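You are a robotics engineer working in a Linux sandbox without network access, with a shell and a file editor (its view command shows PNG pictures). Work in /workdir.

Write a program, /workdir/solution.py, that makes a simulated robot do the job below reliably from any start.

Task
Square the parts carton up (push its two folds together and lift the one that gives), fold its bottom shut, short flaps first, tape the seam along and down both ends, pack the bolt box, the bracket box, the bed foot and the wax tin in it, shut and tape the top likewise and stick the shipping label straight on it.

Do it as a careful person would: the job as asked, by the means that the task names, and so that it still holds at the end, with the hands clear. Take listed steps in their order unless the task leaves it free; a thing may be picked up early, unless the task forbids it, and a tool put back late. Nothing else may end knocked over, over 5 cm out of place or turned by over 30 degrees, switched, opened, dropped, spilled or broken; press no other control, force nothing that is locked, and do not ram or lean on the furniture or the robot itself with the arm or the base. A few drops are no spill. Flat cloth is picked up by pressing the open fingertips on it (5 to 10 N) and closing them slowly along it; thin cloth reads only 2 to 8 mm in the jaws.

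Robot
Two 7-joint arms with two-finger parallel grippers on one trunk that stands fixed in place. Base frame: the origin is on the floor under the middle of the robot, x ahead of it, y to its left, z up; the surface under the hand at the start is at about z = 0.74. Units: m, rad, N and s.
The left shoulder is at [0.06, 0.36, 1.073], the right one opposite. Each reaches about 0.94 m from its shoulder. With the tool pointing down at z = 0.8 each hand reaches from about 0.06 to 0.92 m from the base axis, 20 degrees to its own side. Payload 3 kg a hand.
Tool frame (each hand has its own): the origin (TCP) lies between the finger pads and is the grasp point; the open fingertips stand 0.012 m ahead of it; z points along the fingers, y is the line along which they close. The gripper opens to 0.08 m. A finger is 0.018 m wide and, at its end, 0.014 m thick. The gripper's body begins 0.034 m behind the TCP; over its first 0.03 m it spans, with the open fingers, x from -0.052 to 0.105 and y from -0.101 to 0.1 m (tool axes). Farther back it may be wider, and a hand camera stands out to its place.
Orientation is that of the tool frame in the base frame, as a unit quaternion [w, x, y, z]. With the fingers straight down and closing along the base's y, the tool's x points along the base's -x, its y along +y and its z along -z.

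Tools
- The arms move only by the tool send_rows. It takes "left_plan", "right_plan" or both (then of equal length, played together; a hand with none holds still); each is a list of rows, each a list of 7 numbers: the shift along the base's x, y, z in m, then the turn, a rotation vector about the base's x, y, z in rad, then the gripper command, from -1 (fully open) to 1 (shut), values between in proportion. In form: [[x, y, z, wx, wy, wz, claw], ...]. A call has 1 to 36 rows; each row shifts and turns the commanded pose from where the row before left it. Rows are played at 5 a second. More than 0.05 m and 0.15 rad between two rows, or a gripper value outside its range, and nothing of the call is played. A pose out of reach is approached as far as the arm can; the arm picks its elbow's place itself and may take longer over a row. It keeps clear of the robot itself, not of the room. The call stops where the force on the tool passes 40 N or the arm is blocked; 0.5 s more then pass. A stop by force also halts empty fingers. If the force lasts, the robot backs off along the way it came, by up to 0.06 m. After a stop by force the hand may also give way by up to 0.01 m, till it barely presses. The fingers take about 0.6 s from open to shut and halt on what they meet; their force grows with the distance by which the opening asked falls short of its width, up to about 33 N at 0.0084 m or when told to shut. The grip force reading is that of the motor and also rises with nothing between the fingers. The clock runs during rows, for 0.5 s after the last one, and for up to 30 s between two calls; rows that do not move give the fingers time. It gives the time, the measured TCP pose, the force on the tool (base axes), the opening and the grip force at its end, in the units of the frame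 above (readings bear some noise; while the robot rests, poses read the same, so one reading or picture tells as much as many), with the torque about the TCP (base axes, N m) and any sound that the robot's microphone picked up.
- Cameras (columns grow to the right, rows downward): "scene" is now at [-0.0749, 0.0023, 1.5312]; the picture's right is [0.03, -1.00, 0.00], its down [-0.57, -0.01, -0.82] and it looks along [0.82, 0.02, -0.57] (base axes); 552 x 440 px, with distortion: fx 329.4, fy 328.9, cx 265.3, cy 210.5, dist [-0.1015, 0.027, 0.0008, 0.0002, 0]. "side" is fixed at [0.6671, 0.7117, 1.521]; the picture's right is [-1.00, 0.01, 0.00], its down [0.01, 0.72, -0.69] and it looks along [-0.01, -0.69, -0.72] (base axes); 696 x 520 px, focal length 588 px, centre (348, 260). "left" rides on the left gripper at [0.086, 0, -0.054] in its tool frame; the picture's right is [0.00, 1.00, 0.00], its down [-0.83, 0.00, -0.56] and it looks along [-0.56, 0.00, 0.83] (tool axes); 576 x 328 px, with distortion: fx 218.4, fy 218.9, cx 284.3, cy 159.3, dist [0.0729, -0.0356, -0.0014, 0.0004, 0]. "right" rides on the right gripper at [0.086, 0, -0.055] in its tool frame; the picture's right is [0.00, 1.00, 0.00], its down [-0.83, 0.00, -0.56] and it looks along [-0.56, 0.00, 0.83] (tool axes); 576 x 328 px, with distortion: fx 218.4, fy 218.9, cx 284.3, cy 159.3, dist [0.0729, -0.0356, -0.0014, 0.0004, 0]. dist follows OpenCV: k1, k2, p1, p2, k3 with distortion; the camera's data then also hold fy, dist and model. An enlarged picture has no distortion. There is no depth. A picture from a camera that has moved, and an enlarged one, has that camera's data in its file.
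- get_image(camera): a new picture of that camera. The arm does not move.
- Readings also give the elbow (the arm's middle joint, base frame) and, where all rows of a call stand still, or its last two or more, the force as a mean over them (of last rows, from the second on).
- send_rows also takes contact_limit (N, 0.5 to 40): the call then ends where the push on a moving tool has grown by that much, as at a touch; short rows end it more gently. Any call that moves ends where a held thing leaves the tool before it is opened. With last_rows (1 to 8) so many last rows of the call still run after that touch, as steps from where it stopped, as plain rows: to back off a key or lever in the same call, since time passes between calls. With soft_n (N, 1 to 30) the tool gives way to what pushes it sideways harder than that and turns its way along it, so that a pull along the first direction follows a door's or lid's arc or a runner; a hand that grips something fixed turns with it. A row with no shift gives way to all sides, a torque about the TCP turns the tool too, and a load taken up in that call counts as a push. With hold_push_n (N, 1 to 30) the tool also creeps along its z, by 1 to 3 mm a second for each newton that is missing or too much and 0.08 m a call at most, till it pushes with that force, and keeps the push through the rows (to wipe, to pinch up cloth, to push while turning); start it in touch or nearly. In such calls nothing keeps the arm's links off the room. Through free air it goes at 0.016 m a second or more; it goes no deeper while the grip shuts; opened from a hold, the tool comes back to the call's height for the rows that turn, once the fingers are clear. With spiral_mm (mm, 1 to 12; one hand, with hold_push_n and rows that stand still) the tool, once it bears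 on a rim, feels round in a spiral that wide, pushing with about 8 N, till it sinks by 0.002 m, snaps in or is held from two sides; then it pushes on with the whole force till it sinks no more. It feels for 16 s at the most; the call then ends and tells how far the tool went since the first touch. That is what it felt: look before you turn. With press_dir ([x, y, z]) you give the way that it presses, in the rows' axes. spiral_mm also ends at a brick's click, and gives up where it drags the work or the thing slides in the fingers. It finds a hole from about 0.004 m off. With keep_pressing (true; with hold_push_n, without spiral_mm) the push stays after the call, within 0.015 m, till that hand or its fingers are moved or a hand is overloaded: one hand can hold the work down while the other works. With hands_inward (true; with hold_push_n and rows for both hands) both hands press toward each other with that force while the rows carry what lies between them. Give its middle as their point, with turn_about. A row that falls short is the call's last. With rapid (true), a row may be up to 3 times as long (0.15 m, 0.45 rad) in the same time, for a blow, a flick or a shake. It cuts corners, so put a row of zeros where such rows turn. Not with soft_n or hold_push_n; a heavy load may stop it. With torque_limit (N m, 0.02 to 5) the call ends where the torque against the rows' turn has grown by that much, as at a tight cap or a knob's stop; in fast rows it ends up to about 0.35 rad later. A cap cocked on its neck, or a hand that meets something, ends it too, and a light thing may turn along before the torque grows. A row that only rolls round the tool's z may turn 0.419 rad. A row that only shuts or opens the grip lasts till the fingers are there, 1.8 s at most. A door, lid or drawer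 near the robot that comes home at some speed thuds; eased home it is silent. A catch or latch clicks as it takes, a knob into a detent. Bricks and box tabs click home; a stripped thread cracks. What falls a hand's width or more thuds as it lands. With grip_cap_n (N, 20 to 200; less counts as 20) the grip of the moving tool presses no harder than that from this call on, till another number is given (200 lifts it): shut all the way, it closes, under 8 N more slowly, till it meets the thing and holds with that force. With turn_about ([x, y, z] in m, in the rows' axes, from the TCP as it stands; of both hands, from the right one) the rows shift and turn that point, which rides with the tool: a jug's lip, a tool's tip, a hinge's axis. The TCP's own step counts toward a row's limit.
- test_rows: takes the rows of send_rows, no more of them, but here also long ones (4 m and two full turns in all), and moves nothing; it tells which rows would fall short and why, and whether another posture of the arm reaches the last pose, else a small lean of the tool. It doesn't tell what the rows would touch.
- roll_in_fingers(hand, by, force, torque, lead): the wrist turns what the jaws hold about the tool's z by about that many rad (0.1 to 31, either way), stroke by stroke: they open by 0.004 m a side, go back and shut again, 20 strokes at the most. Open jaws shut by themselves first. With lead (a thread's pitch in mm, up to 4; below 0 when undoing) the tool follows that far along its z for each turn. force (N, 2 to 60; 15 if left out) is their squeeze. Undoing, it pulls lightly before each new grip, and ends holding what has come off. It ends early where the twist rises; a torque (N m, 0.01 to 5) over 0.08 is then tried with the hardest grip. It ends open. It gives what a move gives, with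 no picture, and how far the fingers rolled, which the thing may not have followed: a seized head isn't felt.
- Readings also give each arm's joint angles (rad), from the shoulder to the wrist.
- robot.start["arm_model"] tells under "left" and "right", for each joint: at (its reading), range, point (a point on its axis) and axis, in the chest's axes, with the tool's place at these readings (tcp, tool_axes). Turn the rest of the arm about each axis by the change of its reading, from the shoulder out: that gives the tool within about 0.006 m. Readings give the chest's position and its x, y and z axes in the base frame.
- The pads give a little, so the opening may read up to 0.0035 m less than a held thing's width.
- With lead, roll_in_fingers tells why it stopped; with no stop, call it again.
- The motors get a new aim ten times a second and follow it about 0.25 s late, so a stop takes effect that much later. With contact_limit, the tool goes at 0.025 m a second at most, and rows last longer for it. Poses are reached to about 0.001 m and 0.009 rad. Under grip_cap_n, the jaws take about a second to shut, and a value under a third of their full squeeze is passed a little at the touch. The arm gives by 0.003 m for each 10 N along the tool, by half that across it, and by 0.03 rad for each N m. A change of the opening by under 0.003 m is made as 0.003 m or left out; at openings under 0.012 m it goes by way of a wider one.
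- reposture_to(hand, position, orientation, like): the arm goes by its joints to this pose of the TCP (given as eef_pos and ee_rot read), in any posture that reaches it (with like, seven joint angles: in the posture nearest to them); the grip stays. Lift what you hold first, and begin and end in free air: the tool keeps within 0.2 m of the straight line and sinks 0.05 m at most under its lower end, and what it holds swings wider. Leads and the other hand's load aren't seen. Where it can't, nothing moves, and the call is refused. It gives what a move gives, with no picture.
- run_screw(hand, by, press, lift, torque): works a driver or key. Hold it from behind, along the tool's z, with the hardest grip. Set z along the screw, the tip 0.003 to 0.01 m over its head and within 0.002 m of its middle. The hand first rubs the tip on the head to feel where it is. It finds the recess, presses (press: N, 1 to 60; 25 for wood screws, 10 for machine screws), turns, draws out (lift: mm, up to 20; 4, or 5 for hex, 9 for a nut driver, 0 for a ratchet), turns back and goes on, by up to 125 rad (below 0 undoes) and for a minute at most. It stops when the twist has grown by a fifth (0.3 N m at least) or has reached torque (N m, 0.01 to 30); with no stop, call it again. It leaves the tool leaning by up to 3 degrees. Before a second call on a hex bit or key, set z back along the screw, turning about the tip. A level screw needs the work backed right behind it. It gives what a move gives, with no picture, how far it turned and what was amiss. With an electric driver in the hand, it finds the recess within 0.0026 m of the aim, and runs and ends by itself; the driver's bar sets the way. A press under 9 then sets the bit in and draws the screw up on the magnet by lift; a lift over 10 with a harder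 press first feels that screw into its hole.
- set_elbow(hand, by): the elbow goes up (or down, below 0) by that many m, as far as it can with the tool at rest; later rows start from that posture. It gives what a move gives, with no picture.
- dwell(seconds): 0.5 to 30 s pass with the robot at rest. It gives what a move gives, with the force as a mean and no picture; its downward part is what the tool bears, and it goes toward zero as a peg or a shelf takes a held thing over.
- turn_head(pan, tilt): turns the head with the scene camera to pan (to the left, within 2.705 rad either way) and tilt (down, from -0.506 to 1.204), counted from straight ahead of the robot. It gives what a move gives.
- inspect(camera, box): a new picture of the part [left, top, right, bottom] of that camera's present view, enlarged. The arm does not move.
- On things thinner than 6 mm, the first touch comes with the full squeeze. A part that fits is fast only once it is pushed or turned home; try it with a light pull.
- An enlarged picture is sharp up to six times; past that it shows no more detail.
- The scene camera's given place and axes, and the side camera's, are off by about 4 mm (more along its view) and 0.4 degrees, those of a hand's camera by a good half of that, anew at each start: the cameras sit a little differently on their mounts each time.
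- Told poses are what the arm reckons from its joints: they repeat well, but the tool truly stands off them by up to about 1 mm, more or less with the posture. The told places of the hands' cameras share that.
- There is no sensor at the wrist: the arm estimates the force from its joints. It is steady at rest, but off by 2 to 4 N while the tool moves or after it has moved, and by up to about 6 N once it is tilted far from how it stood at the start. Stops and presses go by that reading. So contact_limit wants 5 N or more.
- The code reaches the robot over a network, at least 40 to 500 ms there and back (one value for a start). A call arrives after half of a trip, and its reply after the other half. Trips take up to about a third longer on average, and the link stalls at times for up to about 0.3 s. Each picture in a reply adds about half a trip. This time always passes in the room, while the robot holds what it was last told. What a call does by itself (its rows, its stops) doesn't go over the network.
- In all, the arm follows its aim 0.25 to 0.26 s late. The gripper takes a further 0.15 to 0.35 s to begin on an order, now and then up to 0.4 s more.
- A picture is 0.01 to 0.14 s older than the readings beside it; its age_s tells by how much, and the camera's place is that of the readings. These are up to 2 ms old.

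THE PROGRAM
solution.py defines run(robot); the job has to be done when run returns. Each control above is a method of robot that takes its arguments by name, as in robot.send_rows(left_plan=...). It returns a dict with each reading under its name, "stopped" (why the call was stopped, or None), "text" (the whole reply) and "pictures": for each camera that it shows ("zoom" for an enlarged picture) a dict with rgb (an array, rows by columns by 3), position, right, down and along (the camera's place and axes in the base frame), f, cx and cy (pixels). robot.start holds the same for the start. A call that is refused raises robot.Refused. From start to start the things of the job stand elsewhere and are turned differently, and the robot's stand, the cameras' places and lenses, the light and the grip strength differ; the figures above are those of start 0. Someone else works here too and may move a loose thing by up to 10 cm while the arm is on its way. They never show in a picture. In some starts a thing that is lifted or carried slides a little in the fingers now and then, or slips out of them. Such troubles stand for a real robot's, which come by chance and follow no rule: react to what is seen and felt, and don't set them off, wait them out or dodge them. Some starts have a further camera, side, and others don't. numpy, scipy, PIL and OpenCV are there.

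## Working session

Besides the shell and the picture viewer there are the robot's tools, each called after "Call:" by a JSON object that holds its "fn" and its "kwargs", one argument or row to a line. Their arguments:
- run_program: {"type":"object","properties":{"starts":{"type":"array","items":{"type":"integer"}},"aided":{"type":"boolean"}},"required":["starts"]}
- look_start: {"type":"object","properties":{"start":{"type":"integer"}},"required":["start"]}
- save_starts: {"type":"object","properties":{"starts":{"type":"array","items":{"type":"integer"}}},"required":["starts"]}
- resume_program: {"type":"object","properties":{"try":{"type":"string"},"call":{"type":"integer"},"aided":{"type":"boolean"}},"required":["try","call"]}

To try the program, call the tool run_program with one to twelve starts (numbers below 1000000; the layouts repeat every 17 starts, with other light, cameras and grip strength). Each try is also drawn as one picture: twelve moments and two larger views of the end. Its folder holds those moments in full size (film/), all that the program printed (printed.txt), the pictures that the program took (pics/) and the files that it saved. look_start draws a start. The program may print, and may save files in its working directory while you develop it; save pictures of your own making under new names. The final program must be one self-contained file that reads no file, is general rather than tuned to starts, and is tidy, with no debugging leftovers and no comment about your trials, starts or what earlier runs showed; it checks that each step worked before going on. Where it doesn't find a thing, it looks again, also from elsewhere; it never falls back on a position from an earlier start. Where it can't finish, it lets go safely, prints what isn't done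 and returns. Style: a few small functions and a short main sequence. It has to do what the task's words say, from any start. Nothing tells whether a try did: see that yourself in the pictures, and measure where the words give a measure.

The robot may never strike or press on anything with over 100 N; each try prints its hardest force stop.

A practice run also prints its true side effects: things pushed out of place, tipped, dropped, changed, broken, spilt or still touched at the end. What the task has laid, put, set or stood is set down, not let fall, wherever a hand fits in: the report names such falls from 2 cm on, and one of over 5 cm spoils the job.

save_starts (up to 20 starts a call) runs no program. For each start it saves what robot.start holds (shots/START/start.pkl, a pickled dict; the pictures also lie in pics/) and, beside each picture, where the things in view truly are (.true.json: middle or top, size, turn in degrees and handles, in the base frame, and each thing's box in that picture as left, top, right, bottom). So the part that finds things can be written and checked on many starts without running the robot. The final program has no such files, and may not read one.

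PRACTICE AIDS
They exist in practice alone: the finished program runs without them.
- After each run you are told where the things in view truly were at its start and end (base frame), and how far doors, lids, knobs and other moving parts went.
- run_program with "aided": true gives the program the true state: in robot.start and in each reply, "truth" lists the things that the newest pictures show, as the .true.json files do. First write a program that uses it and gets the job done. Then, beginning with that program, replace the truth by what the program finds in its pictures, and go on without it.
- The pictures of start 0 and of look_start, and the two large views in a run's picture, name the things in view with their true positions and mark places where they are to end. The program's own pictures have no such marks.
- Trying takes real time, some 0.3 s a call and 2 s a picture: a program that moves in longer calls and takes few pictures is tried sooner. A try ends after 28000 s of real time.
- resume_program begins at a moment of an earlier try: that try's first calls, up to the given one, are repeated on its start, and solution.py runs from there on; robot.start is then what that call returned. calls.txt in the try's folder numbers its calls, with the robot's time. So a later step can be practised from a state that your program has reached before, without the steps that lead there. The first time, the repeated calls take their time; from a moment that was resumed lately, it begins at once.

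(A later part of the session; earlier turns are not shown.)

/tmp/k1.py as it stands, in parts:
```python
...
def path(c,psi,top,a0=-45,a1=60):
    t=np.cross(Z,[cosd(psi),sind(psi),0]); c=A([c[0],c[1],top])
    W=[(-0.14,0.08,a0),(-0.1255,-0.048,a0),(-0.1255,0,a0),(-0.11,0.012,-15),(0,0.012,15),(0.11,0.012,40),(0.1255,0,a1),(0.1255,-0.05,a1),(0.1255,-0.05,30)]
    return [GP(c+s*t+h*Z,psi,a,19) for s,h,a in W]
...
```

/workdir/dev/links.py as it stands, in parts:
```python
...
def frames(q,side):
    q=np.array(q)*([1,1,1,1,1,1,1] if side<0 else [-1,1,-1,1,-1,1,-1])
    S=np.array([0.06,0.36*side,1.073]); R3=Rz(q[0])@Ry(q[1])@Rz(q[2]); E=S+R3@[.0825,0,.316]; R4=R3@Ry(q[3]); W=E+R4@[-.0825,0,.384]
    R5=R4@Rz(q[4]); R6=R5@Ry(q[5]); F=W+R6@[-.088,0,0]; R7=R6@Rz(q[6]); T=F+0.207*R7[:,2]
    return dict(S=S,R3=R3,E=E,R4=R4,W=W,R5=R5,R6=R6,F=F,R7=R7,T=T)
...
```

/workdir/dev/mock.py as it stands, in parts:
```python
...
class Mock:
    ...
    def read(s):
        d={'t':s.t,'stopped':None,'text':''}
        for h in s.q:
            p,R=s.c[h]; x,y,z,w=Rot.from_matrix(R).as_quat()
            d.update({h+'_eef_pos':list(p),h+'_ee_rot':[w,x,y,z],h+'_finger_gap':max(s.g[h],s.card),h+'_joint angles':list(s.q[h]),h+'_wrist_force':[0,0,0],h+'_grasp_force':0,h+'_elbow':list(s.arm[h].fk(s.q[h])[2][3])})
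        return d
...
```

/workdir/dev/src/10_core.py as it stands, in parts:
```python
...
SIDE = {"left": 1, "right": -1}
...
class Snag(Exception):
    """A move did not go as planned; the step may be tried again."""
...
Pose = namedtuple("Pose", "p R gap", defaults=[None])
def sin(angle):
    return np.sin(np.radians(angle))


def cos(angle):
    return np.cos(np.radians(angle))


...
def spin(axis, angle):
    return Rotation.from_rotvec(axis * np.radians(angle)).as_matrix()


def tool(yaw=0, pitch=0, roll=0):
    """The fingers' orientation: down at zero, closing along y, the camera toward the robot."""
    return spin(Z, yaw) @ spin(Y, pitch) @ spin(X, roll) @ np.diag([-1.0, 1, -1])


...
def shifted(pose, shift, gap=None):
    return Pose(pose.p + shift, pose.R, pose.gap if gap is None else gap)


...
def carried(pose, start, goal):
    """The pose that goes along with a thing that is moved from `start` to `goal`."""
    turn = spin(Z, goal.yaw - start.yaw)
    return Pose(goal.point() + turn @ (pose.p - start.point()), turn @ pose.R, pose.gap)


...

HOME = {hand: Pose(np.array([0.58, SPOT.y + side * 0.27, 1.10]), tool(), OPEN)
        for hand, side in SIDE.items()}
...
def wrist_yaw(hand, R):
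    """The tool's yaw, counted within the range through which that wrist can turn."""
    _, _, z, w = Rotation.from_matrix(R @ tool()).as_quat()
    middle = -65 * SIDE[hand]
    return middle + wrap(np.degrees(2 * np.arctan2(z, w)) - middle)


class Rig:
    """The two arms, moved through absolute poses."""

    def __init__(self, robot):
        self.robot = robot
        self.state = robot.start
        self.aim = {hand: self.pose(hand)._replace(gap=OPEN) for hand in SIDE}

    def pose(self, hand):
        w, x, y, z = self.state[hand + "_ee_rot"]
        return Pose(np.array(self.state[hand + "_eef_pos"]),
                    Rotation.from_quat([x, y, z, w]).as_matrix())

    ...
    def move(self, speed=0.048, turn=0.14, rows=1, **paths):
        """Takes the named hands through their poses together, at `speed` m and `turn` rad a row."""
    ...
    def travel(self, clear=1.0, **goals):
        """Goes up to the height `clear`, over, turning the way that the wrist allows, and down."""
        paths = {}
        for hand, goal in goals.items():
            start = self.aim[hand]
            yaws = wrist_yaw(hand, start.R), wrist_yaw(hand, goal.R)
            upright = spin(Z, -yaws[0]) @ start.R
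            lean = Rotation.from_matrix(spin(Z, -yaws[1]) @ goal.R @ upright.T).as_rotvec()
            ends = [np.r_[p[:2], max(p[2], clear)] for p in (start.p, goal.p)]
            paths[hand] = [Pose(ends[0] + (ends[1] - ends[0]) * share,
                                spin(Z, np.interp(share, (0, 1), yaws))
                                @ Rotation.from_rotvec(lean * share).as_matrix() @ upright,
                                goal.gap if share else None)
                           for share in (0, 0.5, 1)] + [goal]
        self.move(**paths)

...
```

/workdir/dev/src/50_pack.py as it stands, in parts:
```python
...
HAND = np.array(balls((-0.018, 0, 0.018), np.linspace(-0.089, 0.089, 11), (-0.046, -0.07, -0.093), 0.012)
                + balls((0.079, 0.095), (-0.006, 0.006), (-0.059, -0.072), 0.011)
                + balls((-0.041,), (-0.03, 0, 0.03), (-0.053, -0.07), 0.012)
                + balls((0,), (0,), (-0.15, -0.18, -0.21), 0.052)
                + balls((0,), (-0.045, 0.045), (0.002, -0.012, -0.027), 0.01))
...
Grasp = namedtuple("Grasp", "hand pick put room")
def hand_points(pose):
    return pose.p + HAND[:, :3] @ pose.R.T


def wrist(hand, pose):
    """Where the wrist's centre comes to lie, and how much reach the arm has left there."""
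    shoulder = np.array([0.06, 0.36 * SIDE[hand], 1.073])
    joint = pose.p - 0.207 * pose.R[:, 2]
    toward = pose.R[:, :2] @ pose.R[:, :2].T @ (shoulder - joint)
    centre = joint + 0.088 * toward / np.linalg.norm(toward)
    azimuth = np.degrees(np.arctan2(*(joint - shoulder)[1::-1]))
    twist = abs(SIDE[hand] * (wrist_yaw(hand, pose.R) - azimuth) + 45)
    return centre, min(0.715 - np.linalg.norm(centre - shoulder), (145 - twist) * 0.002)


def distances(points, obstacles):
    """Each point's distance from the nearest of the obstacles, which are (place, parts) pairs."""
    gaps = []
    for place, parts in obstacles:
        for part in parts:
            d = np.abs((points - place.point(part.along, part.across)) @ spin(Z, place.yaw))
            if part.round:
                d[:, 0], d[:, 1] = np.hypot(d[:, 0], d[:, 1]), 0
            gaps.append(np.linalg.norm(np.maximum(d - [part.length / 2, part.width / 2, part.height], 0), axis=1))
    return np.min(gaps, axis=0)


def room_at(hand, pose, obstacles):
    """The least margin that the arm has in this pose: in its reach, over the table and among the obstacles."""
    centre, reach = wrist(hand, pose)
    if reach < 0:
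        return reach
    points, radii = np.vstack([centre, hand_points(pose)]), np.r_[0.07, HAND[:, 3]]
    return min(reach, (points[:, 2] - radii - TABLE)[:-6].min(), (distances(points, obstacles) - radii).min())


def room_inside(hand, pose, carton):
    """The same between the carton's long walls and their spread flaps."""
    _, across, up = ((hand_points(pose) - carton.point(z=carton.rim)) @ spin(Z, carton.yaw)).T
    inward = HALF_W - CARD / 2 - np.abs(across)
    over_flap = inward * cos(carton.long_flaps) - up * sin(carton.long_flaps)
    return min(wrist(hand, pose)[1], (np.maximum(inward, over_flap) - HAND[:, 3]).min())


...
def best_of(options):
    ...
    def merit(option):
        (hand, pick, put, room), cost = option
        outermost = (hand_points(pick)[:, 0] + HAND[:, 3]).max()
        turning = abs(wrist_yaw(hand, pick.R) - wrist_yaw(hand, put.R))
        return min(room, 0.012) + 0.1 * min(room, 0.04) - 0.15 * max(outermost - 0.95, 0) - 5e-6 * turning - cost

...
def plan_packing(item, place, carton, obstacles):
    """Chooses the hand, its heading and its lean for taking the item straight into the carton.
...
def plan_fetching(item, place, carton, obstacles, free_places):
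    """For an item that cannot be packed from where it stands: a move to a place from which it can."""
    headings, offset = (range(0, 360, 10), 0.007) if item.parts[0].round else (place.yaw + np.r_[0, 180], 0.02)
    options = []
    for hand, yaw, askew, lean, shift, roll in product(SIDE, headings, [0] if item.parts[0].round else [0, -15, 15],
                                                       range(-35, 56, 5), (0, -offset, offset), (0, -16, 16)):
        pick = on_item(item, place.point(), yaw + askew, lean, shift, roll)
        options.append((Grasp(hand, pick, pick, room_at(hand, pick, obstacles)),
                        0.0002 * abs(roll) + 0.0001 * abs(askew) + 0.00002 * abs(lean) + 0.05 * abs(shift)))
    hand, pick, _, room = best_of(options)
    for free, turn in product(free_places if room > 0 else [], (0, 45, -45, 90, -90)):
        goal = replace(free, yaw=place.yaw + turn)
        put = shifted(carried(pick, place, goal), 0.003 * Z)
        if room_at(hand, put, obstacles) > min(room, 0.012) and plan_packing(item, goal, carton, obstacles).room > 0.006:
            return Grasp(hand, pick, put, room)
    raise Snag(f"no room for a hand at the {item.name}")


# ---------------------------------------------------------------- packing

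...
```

```bash
cd /workdir/dev && python3 - <<'E'
p='src/50_pack.py'; s=open(p).read()
w=s[s.index('def wrist(hand'):s.index('def distances')]
s=s.replace(w,'')
s=s.replace("5e-6 * turning","1.5e-5 * turning")
old=s[s.index("    for free, turn in product(free_places"):s.index("# ---------------------------------------------------------------- packing")]
new='''    puts = []
    for free, turn in product(free_places if room > 0 else [], (0, 45, -45, 90, -90)):
        goal = replace(free, yaw=place.yaw + turn)
        put = shifted(carried(pick, place, goal), 0.003 * Z)
        if room_at(hand, put, obstacles) > min(room, 0.012):
            puts.append((plan_packing(item, goal, carton, obstacles).room, put))
            if puts[-1][0] > 0.01 or len(puts) > 20:
                break
    if not puts:
        raise Snag(f"no room for a hand at the {item.name}")
    return Grasp(hand, pick, max(puts, key=lambda option: option[0])[1], room)


'''
s=s.replace(old,new)
s=s.replace('''    centre, reach = wrist(hand, pose)
    if reach < 0:''','''    reach = play(hand, pose)
    if reach < 0:''').replace("np.vstack([centre, hand_points(pose)])","np.vstack([wrist(hand, pose), hand_points(pose)])").replace("min(wrist(hand, pose)[1],","min(play(hand, pose),")
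s=s.replace('''def distances''','''def play(hand, pose):
    """How far the arm is from being stretched straight, or from the end of its wrist's turn."""
    azimuth = np.degrees(np.arctan2(*(pose.p - 0.207 * pose.R[:, 2] - SHOULDER[hand])[1::-1]))
    twist = abs(SIDE[hand] * (wrist_yaw(hand, pose.R) - azimuth) + 45)
    return min(reach_left(hand, pose), (145 - twist) * 0.002)


def distances''')
open(p,'w').write(s)
p='src/10_core.py'; s=open(p).read()
s=s.replace('''class Rig:''','''def wrist(hand, pose):
    """Where the wrist's centre comes to lie."""
    joint = pose.p - 0.207 * pose.R[:, 2]
    toward = pose.R[:, :2] @ pose.R[:, :2].T @ (SHOULDER[hand] - joint)
    return joint + 0.088 * toward / np.linalg.norm(toward)


def reach_left(hand, pose):
    return 0.715 - np.linalg.norm(wrist(hand, pose) - SHOULDER[hand])


class Rig:''')
s=s.replace("HOME = {","SHOULDER = {hand: np.array([0.06, side * 0.36, 1.073]) for hand, side in SIDE.items()}\nHOME = {")
old=s[s.index("            paths[hand] = [Pose(ends[0]"):s.index("        self.move(**paths)")]
new='''            first, *over, last = (Pose(ends[0] + (ends[1] - ends[0]) * share,
                                       spin(Z, np.interp(share, (0, 1), yaws))
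                                       @ Rotation.from_rotvec(lean * share).as_matrix() @ upright,
                                       goal.gap if share else None) for share in np.linspace(0, 1, 5))
            paths[hand] = [first, *(shifted(pose, min(reach_left(hand, pose) - 0.04, 0) * X) for pose in over), last, goal]
'''
s=s.replace(old,new)
open(p,'w').write(s)
E
(python3 /tmp/w/m12.py 0 2 4 8 > /tmp/w/a.txt 2>&1 &  python3 /tmp/w/m12.py 10 11 13 16 > /tmp/w/b.txt 2>&1; wait); cat /tmp/w/a.txt /tmp/w/b.txt | cut -c1-330
```

```text
 0 | bra r y12>-33 d-30>-30 r19 x0.92[ 0.82 -0.18] | bol l y-33>-78 d-29>-29 roll15 r22 x0.93[0.74 0.46] | bol l y91>-135 d30>30 r13 x0.84 | bra r y131>45 d10>0 r13 x0.90 | bed l y-150>45 d35>35 r12 x0.72 | wax r y60>45 d25>25 r17 x0.91
 2 | bra r y28>28 d-30>-30 r23 x0.94[ 0.86 -0.42] | bol l y-70>-135 d30>30 r13 x0.74 | bra r y43>45 d-15>-5 r15 x0.94 | bed l y75>45 d35>35 r12 x0.85 | wax r y45>45 d25>25 r17 x0.79
 4 | bed l y-200>-155 d45>45 r20 x0.91[0.7  0.42] | bol l y-10>-55 d0>0 r36 x0.68[0.62 0.3 ] | bol l y-55>-135 d15>25 r12 x0.73 | bra r y6>45 d-15>-5 r14 x0.90 | bed l y60>45 d35>35 r12 x0.82 | wax r y45>45 d25>25 r17 x0.85
 8 | bol l y-46>-91 d0>0 roll16 r12 x0.94[0.82 0.26] | bol l y89>-135 d30>30 r13 x0.92 | bra r y39>45 d0>0 r12 x0.92 | bed l y45>45 d35>35 r12 x0.74 | wax r y45>45 d25>25 r17 x0.74
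  move_item:820 left err 0.000 slack 0.07 j6 jump 0.64 [ 0.7  0.7 -1.   2.4 -1.  -0.5 -1.8]
  carry:686 left err 0.000 slack 0.03 j6 jump 0.10 [ 0.6  0.8 -0.8  2.3 -0.8 -0.5 -2. ]
  carry:687 left err 0.000 slack 0.03 j6 jump 0.00 [ 0.6  0.8 -0.8  2.3 -0.8 -0.5 -2. ]
10 | bed l y-170>-170 d55>55 r8 x0.95[0.86 0.26] | bol l y-167>-135 d30>30 r13 x0.66 | bra r y-27>45 d0>0 r12 x0.88 | bed l y-120>45 d20>30 r5 x0.95 | wax r y45>45 d20>20 r15 x0.78
  move_item:820 left err 0.000 slack 0.44 j4 jump 0.50 [0.  1.2 0.  0.8 0.2 1.7 0.4]
  carry:686 near -0.023 left neck-long
  carry:687 near -0.023 left neck-long
  carry:690 near -0.009 left neck-long
11 | bol l y21>-135 d30>30 r8 x0.89 | bra r y112>45 d0>0 r12 x0.86 | bed l y-105>45 d35>35 r12 x0.95 | wax r y45>45 d25>25 r17 x0.75
13 | bol l y-23>-68 d-20>-20 r40 x0.84[0.78 0.46] | bol l y-53>-135 d15>25 r13 x0.89 | bra r y59>45 d0>0 r12 x0.80 | bed l y45>45 d35>35 r12 x0.76 | wax r y105>45 d25>25 r17 x0.94
16 | bra r y115>115 d43>43 roll-16 r11 x0.98[ 0.78 -0.42] | bol l y-1>44 d-10>-10 r39 x0.67[0.62 0.3 ] | bol l y44>-135 d25>25 r11 x0.74 | bra r y107>45 d0>0 r12 x0.89 | bed l y45>45 d35>35 r12 x0.82 | wax r y45>45 d25>25 r17 x0.73
```

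```bash
cd /workdir/dev && cat > /tmp/w/m13.py <<'E'
import sys; sys.argv=['x']; sys.path.insert(0,'/tmp/w')
from m8 import *
import links
for hand,p,yaw,lean in (('left',(0.86,0.35,.77),-105,35),('left',(0.86,0.35,.77),75,35),('left',(0.7,0.35,.77),15,30),('left',(0.9,0.2,.77),-160,45),('right',(0.8,-0.4,.77),45,25),('right',(0.86,-0.4,.77),115,40)):
    m=mock.Mock(quiet=True); rig=Rig(m); P=Pose(np.array(p),tool(yaw,lean)); rig.travel(**{hand:P}); sd=SIDE[hand]
    f=links.frames(m.q[hand],sd); W=wrist(hand,P); n=np.cross(P.R[:,2],W-(P.p-0.207*P.R[:,2]))/0.088
    span=W-SHOULDER[hand]; L=np.linalg.norm(span); z=P.R[:,2]
    bend=np.arcsin(span[2]/L)-np.arccos(min(1,(L**2+0.0475)/(0.786*L)))-0.21+np.arctan2(-z[2],z[:2]@span[:2]/np.linalg.norm(span[:2]))
    print(hand,yaw,'W',f['W'],W,'neck',f['R5']@[0,-sd,0],'n',n,'j6 %.2f %.2f'%(m.q[hand][5],bend))
E
python3 /tmp/w/m13.py
```

```text
left -105 W [0.75 0.27 0.95] [0.74 0.26 0.94] neck [-0.44 -0.71 -0.56] n [0.23 0.79 0.57] j6 1.05 0.90
left 75 W [0.76 0.45 0.96] [0.81 0.46 0.96] neck [ 0.19 -0.84  0.51] n [-0.19  0.83 -0.53] j6 1.53 1.47
left 15 W [0.72 0.37 0.99] [0.72 0.38 0.99] neck [ 0.1  -0.99  0.1 ] n [-0.04  0.99 -0.12] j6 1.41 1.40
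left -160 W [0.73 0.23 0.91] [0.7  0.21 0.88] neck [-0.63 -0.33 -0.7 ] n [0.35 0.74 0.58] j6 0.42 0.12
right 45 W [ 0.77 -0.34  0.99] [ 0.78 -0.34  0.98] neck [-0.07  0.95 -0.29] n [-0.07  0.95 -0.29] j6 1.59 1.57
right 115 W [ 0.73 -0.33  0.94] [ 0.72 -0.31  0.92] neck [-0.53  0.58 -0.63] n [-0.2   0.74 -0.64] j6 0.82 0.55
```

```bash
cd /workdir/dev && python3 - <<'E'
p='src/50_pack.py'; s=open(p).read()
old=s[s.index('def play(hand'):s.index('def distances')]
new='''def forearm_points(hand, pose):
    """The wrist's centre, and the forearm's end, which carries it from one side."""
    centre = wrist(hand, pose)
    aside = np.cross(centre - pose.p, pose.R[:, 2])
    return [centre, centre + 0.08 * SIDE[hand] * aside / np.linalg.norm(aside)]


def play(hand, pose):
    """How far the arm is from being stretched straight, and its wrist from its stops in turning and bending."""
    span, fingers = wrist(hand, pose) - SHOULDER[hand], pose.R[:, 2]
    length, heading = np.linalg.norm(span), np.arctan2(span[1], span[0])
    twist = abs(SIDE[hand] * (wrist_yaw(hand, pose.R) - np.degrees(heading)) + 45)
    forearm_slope = np.arcsin(span[2] / length) - np.arccos(min((length ** 2 + 0.0475) / (0.786 * length), 1))
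    bend = forearm_slope + np.arctan2(-fingers[2], fingers[:2] @ [np.cos(heading), np.sin(heading)])
    return min(reach_left(hand, pose), 0.002 * (145 - twist), 0.05 * (bend + 0.2))


'''
s=s.replace(old,new)
s=s.replace("np.vstack([wrist(hand, pose), hand_points(pose)]), np.r_[0.07, HAND[:, 3]]","np.vstack([forearm_points(hand, pose), hand_points(pose)]), np.r_[0.06, 0.055, HAND[:, 3]]")
open(p,'w').write(s)
E
(python3 /tmp/w/m12.py 0 1 2 3 4 5 6 7 8 > /tmp/w/a.txt 2>&1 &  python3 /tmp/w/m12.py 9 10 11 12 13 14 15 16 > /tmp/w/b.txt 2>&1; wait); cat /tmp/w/a.txt /tmp/w/b.txt | cut -c1-330
```

```text
 0 | bra r y12>57 d-30>-30 r19 x0.92[ 0.66 -0.46] | bol l y-33>-78 d-29>-29 roll15 r22 x0.93[0.74 0.46] | bol l y91>-135 d30>30 r13 x0.84 | bra r y42>45 d0>0 r12 x0.74 | bed l y-150>45 d25>35 r16 x0.74 | wax r y60>45 d25>25 r17 x0.91
 1 | bol l y-43>-135 d30>30 r13 x0.78 | bra r y-34>45 d0>0 r12 x0.91 | bed l y45>45 d35>35 r12 x0.79 | wax r y45>45 d25>25 r17 x0.86
 2 | bra r y28>28 d-30>-30 r23 x0.94[ 0.86 -0.42] | bol l y-70>-135 d30>30 r13 x0.74 | bra r y43>45 d-15>-5 r15 x0.94 | bed l y75>45 d35>35 r12 x0.85 | wax r y45>45 d25>25 r17 x0.79
 3 | bed l y-114>-69 d38>38 roll15 r15 x0.96[0.66 0.34] | bol l y-138>-135 d30>30 r13 x0.82 | bra r y16>45 d0>0 r12 x0.89 | bed l y45>45 d35>35 r12 x0.80 | wax r y45>45 d25>25 r17 x0.83
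 4 | bed l y-200>70 d45>45 r20 x0.91[0.7  0.42] | bol l y-10>-55 d0>0 r36 x0.68[0.62 0.3 ] | bol l y-55>-135 d15>25 r12 x0.73 | bra r y6>45 d-15>-5 r14 x0.90 | bed l y60>45 d35>35 r12 x0.82 | wax r y45>45 d25>25 r17 x0.85
 5 | bol l y-187>-135 d25>25 r10 x0.75 | bra r y-27>45 d-15>-5 r15 x0.92 | bed l y105>45 d35>35 r12 x0.92 | wax r y45>45 d25>25 r17 x0.87
 6 | bol l y-153>-135 d25>25 r11 x0.74 | bra r y27>45 d0>0 r12 x0.84 | bed l y105>45 d35>35 r12 x0.88 | wax r y60>45 d20>20 r15 x0.77
 7 | bed l y-150>-150 d40>40 r19 x0.94[0.82 0.26] | bol l y81>-135 d30>30 r13 x0.81 | bra r y24>45 d0>0 r12 x0.86 | bed l y75>45 d25>35 r11 x0.93 | wax r y75>45 d20>20 r15 x0.78
 8 | bol l y-46>-91 d0>0 roll16 r12 x0.94[0.82 0.26] | bol l y89>-135 d30>30 r13 x0.92 | bra r y39>45 d0>0 r12 x0.92 | bed l y45>45 d35>35 r12 x0.74 | wax r y45>45 d25>25 r17 x0.74
 9 | bed l y60>60 d0>0 r44 x0.79[0.82 0.38] | bol l y-135>-135 d30>30 r13 x0.72 | bra r y62>45 d0>0 r12 x0.89 | bed l y90>45 d35>35 r12 x0.92 | wax r y45>45 d20>20 r15 x0.75
10 | bed l y-180>-135 d50>50 r8 x0.96[0.82 0.26] | bol l y13>-135 d30>30 r13 x0.76 | bra r y-27>45 d0>0 r12 x0.88 | bed l y90>45 d35>35 r12 x0.92 | wax r y45>45 d20>20 r15 x0.78
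  move_item:830 left err 0.000 slack 0.44 j4 jump 0.50 [0.  1.2 0.  0.8 0.2 1.7 0.4]
11 | bol l y21>-135 d30>30 r8 x0.89 | bra r y112>45 d0>0 r12 x0.86 | bed l y-180>45 d35>35 r7 x0.91 | wax r y45>45 d25>25 r17 x0.75
12 | bol l y14>-135 d30>30 r13 x0.76 | bra r y-62>45 d-15>-5 r10 x0.96 | bed l y105>45 d35>35 r10 x0.95 | wax r y45>45 d20>20 r15 x0.79
13 | bol l y-23>-68 d-15>-15 r38 x0.85[0.78 0.46] | bol l y-53>-135 d15>25 r13 x0.89 | bra r y59>45 d0>0 r12 x0.80 | bed l y45>45 d35>35 r12 x0.76 | wax r y105>45 d25>25 r17 x0.94
14 | bol l y-150>-105 d50>50 r15 x0.93[0.66 0.34] | bra r y89>89 d0>0 roll-16 r23 x0.96[ 0.66 -0.42] | bol l y60>-135 d30>30 r13 x0.78 | bra r y89>45 d0>0 r12 x0.76 | bed l y90>45 d35>35 r12 x0.89 | wax r y60>45 d20>20 r15 x0.91
15 | bol l y-15>-135 d15>25 r12 x0.76 | bra r y34>45 d-15>-5 r10 x0.94 | bed l y90>45 d35>35 r12 x0.90 | wax r y45>45 d25>25 r17 x0.85
16 | bra r y116>116 d38>38 roll-16 r9 x0.99[ 0.78 -0.42] | bol l y-1>44 d-5>-5 r35 x0.68[0.62 0.3 ] | bol l y44>-135 d25>25 r11 x0.74 | bra r y107>45 d0>0 r12 x0.89 | bed l y45>45 d35>35 r12 x0.82 | wax r y45>45 d25>25 r17 x0.73
```

```bash
cd /workdir/dev && ./mk t0.py
```

```text
(no output)
```

Call:
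{"fn": "run_program", "kwargs": {
  "starts": [1,10,14,7],
  "aided": true
}}

```text
start 1: the program ran to its end; ended at 514 s after 252 calls; force stops 1, the hardest at 40 N; side effects: bed foot was let fall 2 cm into its place; picture: runs/047_start1/film.png
truly, at the start (base frame, m): parts carton middle [0.666, 0.1, 0.742], turned -87.0 degrees; bolt box middle [0.656, 0.502, 0.756], turned -43.0 degrees; parts carton inside top [0.621, 0.098, 0.818], turned -87.0 degrees; bracket box middle [0.848, -0.452, 0.757], turned 146.0 degrees; bed foot middle [0.652, 0.374, 0.758], turned -129.0 degrees; wax tin middle [0.749, -0.495, 0.752], turned 57.0 degrees; shipping label middle [0.906, 0.235, 0.815], turned -83.0 degrees; parts carton back bottom flap middle [0.585, -0.054, 0.751], turned to 0.0 degrees (shut 90.0, open 0.0); parts carton back wall middle [0.673, -0.05, 0.751], turned to 178.0 degrees (shut 90.0, open 0.0); red tape gun middle [0.764, -0.271, 0.769], turned 10.0 degrees; parts carton left bottom flap middle [0.579, 0.131, 0.748], turned to 0.0 degrees (shut 90.0, open 0.0); parts carton left wall middle [0.664, 0.135, 0.748], turned to 2.0 degrees (shut 90.0, open 0.0); parts carton back top flap middle [0.762, -0.045, 0.751], turned to 0.0 degrees (shut 90.0, open 0.0); parts carton front bottom flap middle [0.577, 0.095, 0.742], turned to 0.0 degrees (shut 90.0, open 0.0); parts carton left top flap middle [0.749, 0.139, 0.748], turned to 0.0 degrees (shut 90.0, open 0.0)
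truly, at the end (base frame, m): parts carton middle [0.622, -0.016, 0.792], turned 135.0 degrees; bolt box middle [0.697, 0.062, 0.76], turned -135.0 degrees; parts carton inside top [0.676, 0.038, 0.748], turned 135.0 degrees; bracket box middle [0.697, 0.064, 0.793], turned -135.0 degrees; bed foot middle [0.651, 0.011, 0.762], turned -118.0 degrees; wax tin middle [0.749, -0.495, 0.752], turned 57.0 degrees; shipping label middle [0.906, 0.235, 0.815], turned -83.0 degrees; parts carton right top flap middle [0.577, 0.137, 0.868], turned to -41.5 degrees (shut 90.0, open 0.0); parts carton front top flap middle [0.597, -0.04, 0.859], turned to -64.6 degrees (shut 90.0, open 0.0); parts carton back top flap middle [0.752, 0.12, 0.86], turned to -64.0 degrees (shut 90.0, open 0.0); parts carton left top flap middle [0.772, -0.057, 0.867], turned to -42.1 degrees (shut 90.0, open 0.0); parts carton right wall middle [0.596, 0.12, 0.792], turned to 87.8 degrees (shut 90.0, open 0.0); parts carton back wall middle [0.727, 0.096, 0.792], turned to 92.2 degrees (shut 90.0, open 0.0); parts carton left wall middle [0.753, -0.039, 0.792], turned to 87.8 degrees (shut 90.0, open 0.0); parts carton right bottom flap middle [0.624, 0.094, 0.747], turned to 91.6 degrees (shut 90.0, open 0.0); parts carton front bottom flap middle [0.649, 0.011, 0.742], turned to 90.2 degrees (shut 90.0, open 0.0)
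truly, parts that move: parts carton back bottom flap turns from 90 (shut) to 0 (open) degrees: 0 at the start, -2.4 to 90.5 on the way, 90.2 at the end; parts carton back wall turns from 90 (shut) to 0 (open) degrees: 178 at the start, 45 to 178 on the way, 92.2 at the end; parts carton left bottom flap turns from 90 (shut) to 0 (open) degrees: 0 at the start, 0 to 156.8 on the way, 89.9 at the end; parts carton left wall turns from 90 (shut) to 0 (open) degrees: 2 at the start, 2 to 135.1 on the way, 87.8 at the end; parts carton back top flap turns from 90 (shut) to 0 (open) degrees: 0 at the start, -113.5 to 1.8 on the way, -64 at the end; parts carton front bottom flap turns from 90 (shut) to 0 (open) degrees: 0 at the start, -1.4 to 90.4 on the way, 90.2 at the end; parts carton left top flap turns from 90 (shut) to 0 (open) degrees: 0 at the start, -77.1 to 0.1 on the way, -42.1 at the end; parts carton front top flap turns from 90 (shut) to 0 (open) degrees: 0 at the start, -114.4 to 0.9 on the way, -64.6 at the end

start 10: the program ran to its end; ended at 508 s after 297 calls; force stops 1, the hardest at 42 N; side effects: bed foot was let fall 2 cm into its place; picture: runs/047_start10/film.png
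truly, at the start (base frame, m): parts carton middle [0.715, 0.195, 0.742], turned -90.0 degrees; bolt box middle [0.601, 0.412, 0.756], turned -167.0 degrees; parts carton inside top [0.67, 0.195, 0.818], turned -90.0 degrees; bracket box middle [0.824, -0.357, 0.757], turned -27.0 degrees; bed foot middle [0.941, 0.259, 0.758], turned 156.0 degrees; wax tin middle [0.671, -0.371, 0.752], turned 0.0 degrees; shipping label middle [0.856, 0.43, 0.815], turned -90.0 degrees; parts carton left bottom flap middle [0.63, 0.23, 0.748], turned to 0.0 degrees (shut 90.0, open 0.0); parts carton back bottom flap middle [0.626, 0.045, 0.751], turned to 0.0 degrees (shut 90.0, open 0.0); parts carton front bottom flap middle [0.626, 0.195, 0.742], turned to 0.0 degrees (shut 90.0, open 0.0); parts carton left wall middle [0.715, 0.23, 0.748], turned to 2.0 degrees (shut 90.0, open 0.0); parts carton back wall middle [0.715, 0.045, 0.751], turned to 178.0 degrees (shut 90.0, open 0.0); red tape gun middle [0.764, -0.171, 0.769], turned 10.0 degrees; parts carton left top flap middle [0.8, 0.23, 0.748], turned to 0.0 degrees (shut 90.0, open 0.0); parts carton back top flap middle [0.804, 0.045, 0.751], turned to 0.0 degrees (shut 90.0, open 0.0)
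truly, at the end (base frame, m): parts carton middle [0.625, 0.02, 0.792], turned 135.0 degrees; bolt box middle [0.701, 0.098, 0.76], turned 45.0 degrees; parts carton inside top [0.68, 0.074, 0.748], turned 135.0 degrees; bracket box middle [0.7, 0.099, 0.793], turned 45.0 degrees; bed foot middle [0.653, 0.046, 0.762], turned 162.0 degrees; wax tin middle [0.671, -0.371, 0.752], turned 0.0 degrees; shipping label middle [0.856, 0.43, 0.815], turned -90.0 degrees; parts carton right top flap middle [0.581, 0.173, 0.868], turned to -41.1 degrees (shut 90.0, open 0.0); parts carton front top flap middle [0.601, -0.004, 0.86], turned to -64.0 degrees (shut 90.0, open 0.0); parts carton back top flap middle [0.755, 0.156, 0.861], turned to -62.5 degrees (shut 90.0, open 0.0); parts carton right wall middle [0.599, 0.156, 0.792], turned to 87.6 degrees (shut 90.0, open 0.0); parts carton left top flap middle [0.775, -0.021, 0.868], turned to -40.9 degrees (shut 90.0, open 0.0); parts carton back wall middle [0.73, 0.132, 0.792], turned to 92.4 degrees (shut 90.0, open 0.0); parts carton right bottom flap middle [0.627, 0.13, 0.749], turned to 94.4 degrees (shut 90.0, open 0.0); parts carton left wall middle [0.756, -0.004, 0.792], turned to 87.6 degrees (shut 90.0, open 0.0); parts carton back bottom flap middle [0.703, 0.105, 0.742], turned to 90.1 degrees (shut 90.0, open 0.0)
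truly, parts that move: parts carton left bottom flap turns from 90 (shut) to 0 (open) degrees: 0 at the start, 0 to 151.1 on the way, 89.9 at the end; parts carton back bottom flap turns from 90 (shut) to 0 (open) degrees: 0 at the start, -2.4 to 90.6 on the way, 90.1 at the end; parts carton front bottom flap turns from 90 (shut) to 0 (open) degrees: 0 at the start, -1.4 to 90.4 on the way, 90.2 at the end; parts carton left wall turns from 90 (shut) to 0 (open) degrees: 2 at the start, 2 to 135.1 on the way, 87.6 at the end; parts carton back wall turns from 90 (shut) to 0 (open) degrees: 178 at the start, 45 to 178 on the way, 92.4 at the end; parts carton left top flap turns from 90 (shut) to 0 (open) degrees: 0 at the start, -75.9 to 0.1 on the way, -40.9 at the end; parts carton back top flap turns from 90 (shut) to 0 (open) degrees: 0 at the start, -112.1 to 1.6 on the way, -62.5 at the end; parts carton front top flap turns from 90 (shut) to 0 (open) degrees: 0 at the start, -114.6 to 1.6 on the way, -64 at the end

start 14: the program ran to its end; ended at 770 s after 381 calls; force stops 0; side effects: pk gun on the floor; bed foot was let fall 2 cm into its place; picture: runs/047_start14/film.png
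truly, at the start (base frame, m): parts carton middle [0.715, 0.095, 0.742], turned -90.0 degrees; bolt box middle [0.91, 0.174, 0.756], turned -165.0 degrees; parts carton inside top [0.67, 0.095, 0.818], turned -90.0 degrees; bracket box middle [0.879, -0.418, 0.757], turned 89.0 degrees; bed foot middle [0.792, 0.47, 0.758], turned 39.0 degrees; wax tin middle [0.799, -0.483, 0.752], turned 31.0 degrees; shipping label middle [0.856, 0.33, 0.815], turned -90.0 degrees; parts carton right bottom flap middle [0.63, -0.09, 0.744], turned to -0.0 degrees (shut 90.0, open 0.0); parts carton back bottom flap middle [0.626, -0.055, 0.751], turned to 0.0 degrees (shut 90.0, open 0.0); parts carton right wall middle [0.715, -0.09, 0.744], turned to 2.0 degrees (shut 90.0, open 0.0); parts carton back wall middle [0.715, -0.055, 0.751], turned to 178.0 degrees (shut 90.0, open 0.0); parts carton left bottom flap middle [0.63, 0.13, 0.748], turned to 0.0 degrees (shut 90.0, open 0.0); red tape gun middle [0.764, -0.271, 0.769], turned 10.0 degrees; parts carton front bottom flap middle [0.626, 0.095, 0.742], turned to 0.0 degrees (shut 90.0, open 0.0); parts carton left wall middle [0.715, 0.13, 0.748], turned to 2.0 degrees (shut 90.0, open 0.0); parts carton back top flap middle [0.804, -0.055, 0.751], turned to 0.0 degrees (shut 90.0, open 0.0)
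truly, at the end (base frame, m): parts carton middle [0.617, -0.04, 0.792], turned 145.0 degrees; bolt box middle [0.68, 0.046, 0.759], turned 55.0 degrees; parts carton inside top [0.661, 0.022, 0.748], turned 145.0 degrees; bracket box middle [0.678, 0.05, 0.792], turned 55.0 degrees; bed foot middle [0.641, -0.011, 0.761], turned 5.0 degrees; wax tin middle [0.634, -0.012, 0.792], turned 11.0 degrees; shipping label middle [0.643, -0.006, 0.845], turned -124.0 degrees; parts carton front top flap middle [0.639, -0.009, 0.843], turned to 90.3 degrees (shut 90.0, open 0.0); parts carton right top flap middle [0.6, 0.068, 0.837], turned to 93.1 degrees (shut 90.0, open 0.0); parts carton left top flap middle [0.719, -0.02, 0.838], turned to 91.5 degrees (shut 90.0, open 0.0); parts carton back top flap middle [0.679, 0.057, 0.843], turned to 90.2 degrees (shut 90.0, open 0.0); parts carton right wall middle [0.568, 0.089, 0.792], turned to 87.8 degrees (shut 90.0, open 0.0); parts carton back wall middle [0.701, 0.088, 0.792], turned to 92.2 degrees (shut 90.0, open 0.0); parts carton left wall middle [0.75, -0.04, 0.792], turned to 87.8 degrees (shut 90.0, open 0.0); parts carton right bottom flap middle [0.6, 0.068, 0.749], turned to 94.5 degrees (shut 90.0, open 0.0); parts carton left bottom flap middle [0.719, -0.02, 0.745], turned to 89.7 degrees (shut 90.0, open 0.0)
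truly, parts that move: parts carton right bottom flap turns from 90 (shut) to 0 (open) degrees: -0 at the start, -0 to 170.9 on the way, 94.5 at the end; parts carton back bottom flap turns from 90 (shut) to 0 (open) degrees: 0 at the start, -2.3 to 90.6 on the way, 90 at the end; parts carton right wall turns from 90 (shut) to 0 (open) degrees: 2 at the start, 2 to 135.1 on the way, 87.8 at the end; parts carton back wall turns from 90 (shut) to 0 (open) degrees: 178 at the start, 45 to 178 on the way, 92.2 at the end; parts carton left bottom flap turns from 90 (shut) to 0 (open) degrees: 0 at the start, 0 to 154.8 on the way, 89.7 at the end; parts carton front bottom flap turns from 90 (shut) to 0 (open) degrees: 0 at the start, -1.5 to 90.4 on the way, 90.2 at the end; parts carton left wall turns from 90 (shut) to 0 (open) degrees: 2 at the start, 2 to 135.1 on the way, 87.8 at the end; parts carton back top flap turns from 90 (shut) to 0 (open) degrees: 0 at the start, -113.3 to 90.4 on the way, 90.2 at the end

start 7: the program ran to its end; ended at 781 s after 433 calls; force stops 0; side effects: bed foot was let fall 2 cm into its place; picture: runs/047_start7/film.png
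truly, at the start (base frame, m): parts carton middle [0.657, 0.13, 0.742], turned -72.0 degrees; bolt box middle [0.698, 0.413, 0.756], turned -99.0 degrees; parts carton inside top [0.614, 0.116, 0.818], turned -72.0 degrees; bracket box middle [0.811, -0.325, 0.757], turned 24.0 degrees; bed foot middle [0.905, 0.266, 0.758], turned 133.0 degrees; wax tin middle [0.669, -0.319, 0.752], turned 17.0 degrees; shipping label middle [0.93, 0.381, 0.815], turned -92.0 degrees; parts carton back bottom flap middle [0.618, -0.04, 0.751], turned to 0.0 degrees (shut 90.0, open 0.0); red tape gun middle [0.764, -0.171, 0.769], turned 10.0 degrees; parts carton back wall middle [0.702, -0.013, 0.751], turned to 178.0 degrees (shut 90.0, open 0.0); parts carton left bottom flap middle [0.565, 0.137, 0.748], turned to 0.0 degrees (shut 90.0, open 0.0); parts carton left wall middle [0.646, 0.163, 0.748], turned to 2.0 degrees (shut 90.0, open 0.0); parts carton front bottom flap middle [0.572, 0.103, 0.742], turned to 0.0 degrees (shut 90.0, open 0.0); parts carton back top flap middle [0.787, 0.014, 0.751], turned to 0.0 degrees (shut 90.0, open 0.0); parts carton left top flap middle [0.727, 0.189, 0.748], turned to 0.0 degrees (shut 90.0, open 0.0); parts carton front top flap middle [0.741, 0.157, 0.742], turned to 0.0 degrees (shut 90.0, open 0.0)
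truly, at the end (base frame, m): parts carton middle [0.617, -0.007, 0.792], turned 145.0 degrees; bolt box middle [0.677, 0.081, 0.759], turned 54.0 degrees; parts carton inside top [0.661, 0.056, 0.748], turned 145.0 degrees; bracket box middle [0.68, 0.084, 0.792], turned 54.0 degrees; bed foot middle [0.633, 0.018, 0.761], turned 114.0 degrees; wax tin middle [0.631, 0.022, 0.792], turned 27.0 degrees; shipping label middle [0.64, 0.025, 0.845], turned -125.0 degrees; parts carton right top flap middle [0.599, 0.102, 0.836], turned to 94.6 degrees (shut 90.0, open 0.0); parts carton back top flap middle [0.678, 0.091, 0.843], turned to 90.2 degrees (shut 90.0, open 0.0); parts carton right wall middle [0.567, 0.123, 0.792], turned to 87.5 degrees (shut 90.0, open 0.0); parts carton front top flap middle [0.639, 0.025, 0.843], turned to 90.4 degrees (shut 90.0, open 0.0); parts carton back wall middle [0.7, 0.123, 0.792], turned to 92.5 degrees (shut 90.0, open 0.0); parts carton left top flap middle [0.718, 0.014, 0.838], turned to 91.8 degrees (shut 90.0, open 0.0); parts carton left wall middle [0.75, -0.007, 0.792], turned to 87.5 degrees (shut 90.0, open 0.0); parts carton back bottom flap middle [0.678, 0.091, 0.742], turned to 90.0 degrees (shut 90.0, open 0.0); parts carton front bottom flap middle [0.639, 0.025, 0.742], turned to 90.0 degrees (shut 90.0, open 0.0)
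truly, parts that move: parts carton back bottom flap turns from 90 (shut) to 0 (open) degrees: 0 at the start, -2.3 to 90.6 on the way, 90 at the end; parts carton back wall turns from 90 (shut) to 0 (open) degrees: 178 at the start, 45 to 178 on the way, 92.5 at the end; parts carton left bottom flap turns from 90 (shut) to 0 (open) degrees: 0 at the start, 0 to 151.9 on the way, 89.7 at the end; parts carton left wall turns from 90 (shut) to 0 (open) degrees: 2 at the start, 2 to 135.1 on the way, 87.5 at the end; parts carton front bottom flap turns from 90 (shut) to 0 (open) degrees: 0 at the start, -1.5 to 90.4 on the way, 90 at the end; parts carton back top flap turns from 90 (shut) to 0 (open) degrees: 0 at the start, -113.2 to 90.4 on the way, 90.2 at the end; parts carton left top flap turns from 90 (shut) to 0 (open) degrees: 0 at the start, -76.4 to 159.8 on the way, 91.8 at the end; parts carton front top flap turns from 90 (shut) to 0 (open) degrees: 0 at the start, -114.1 to 90.4 on the way, 90.4 at the end
```

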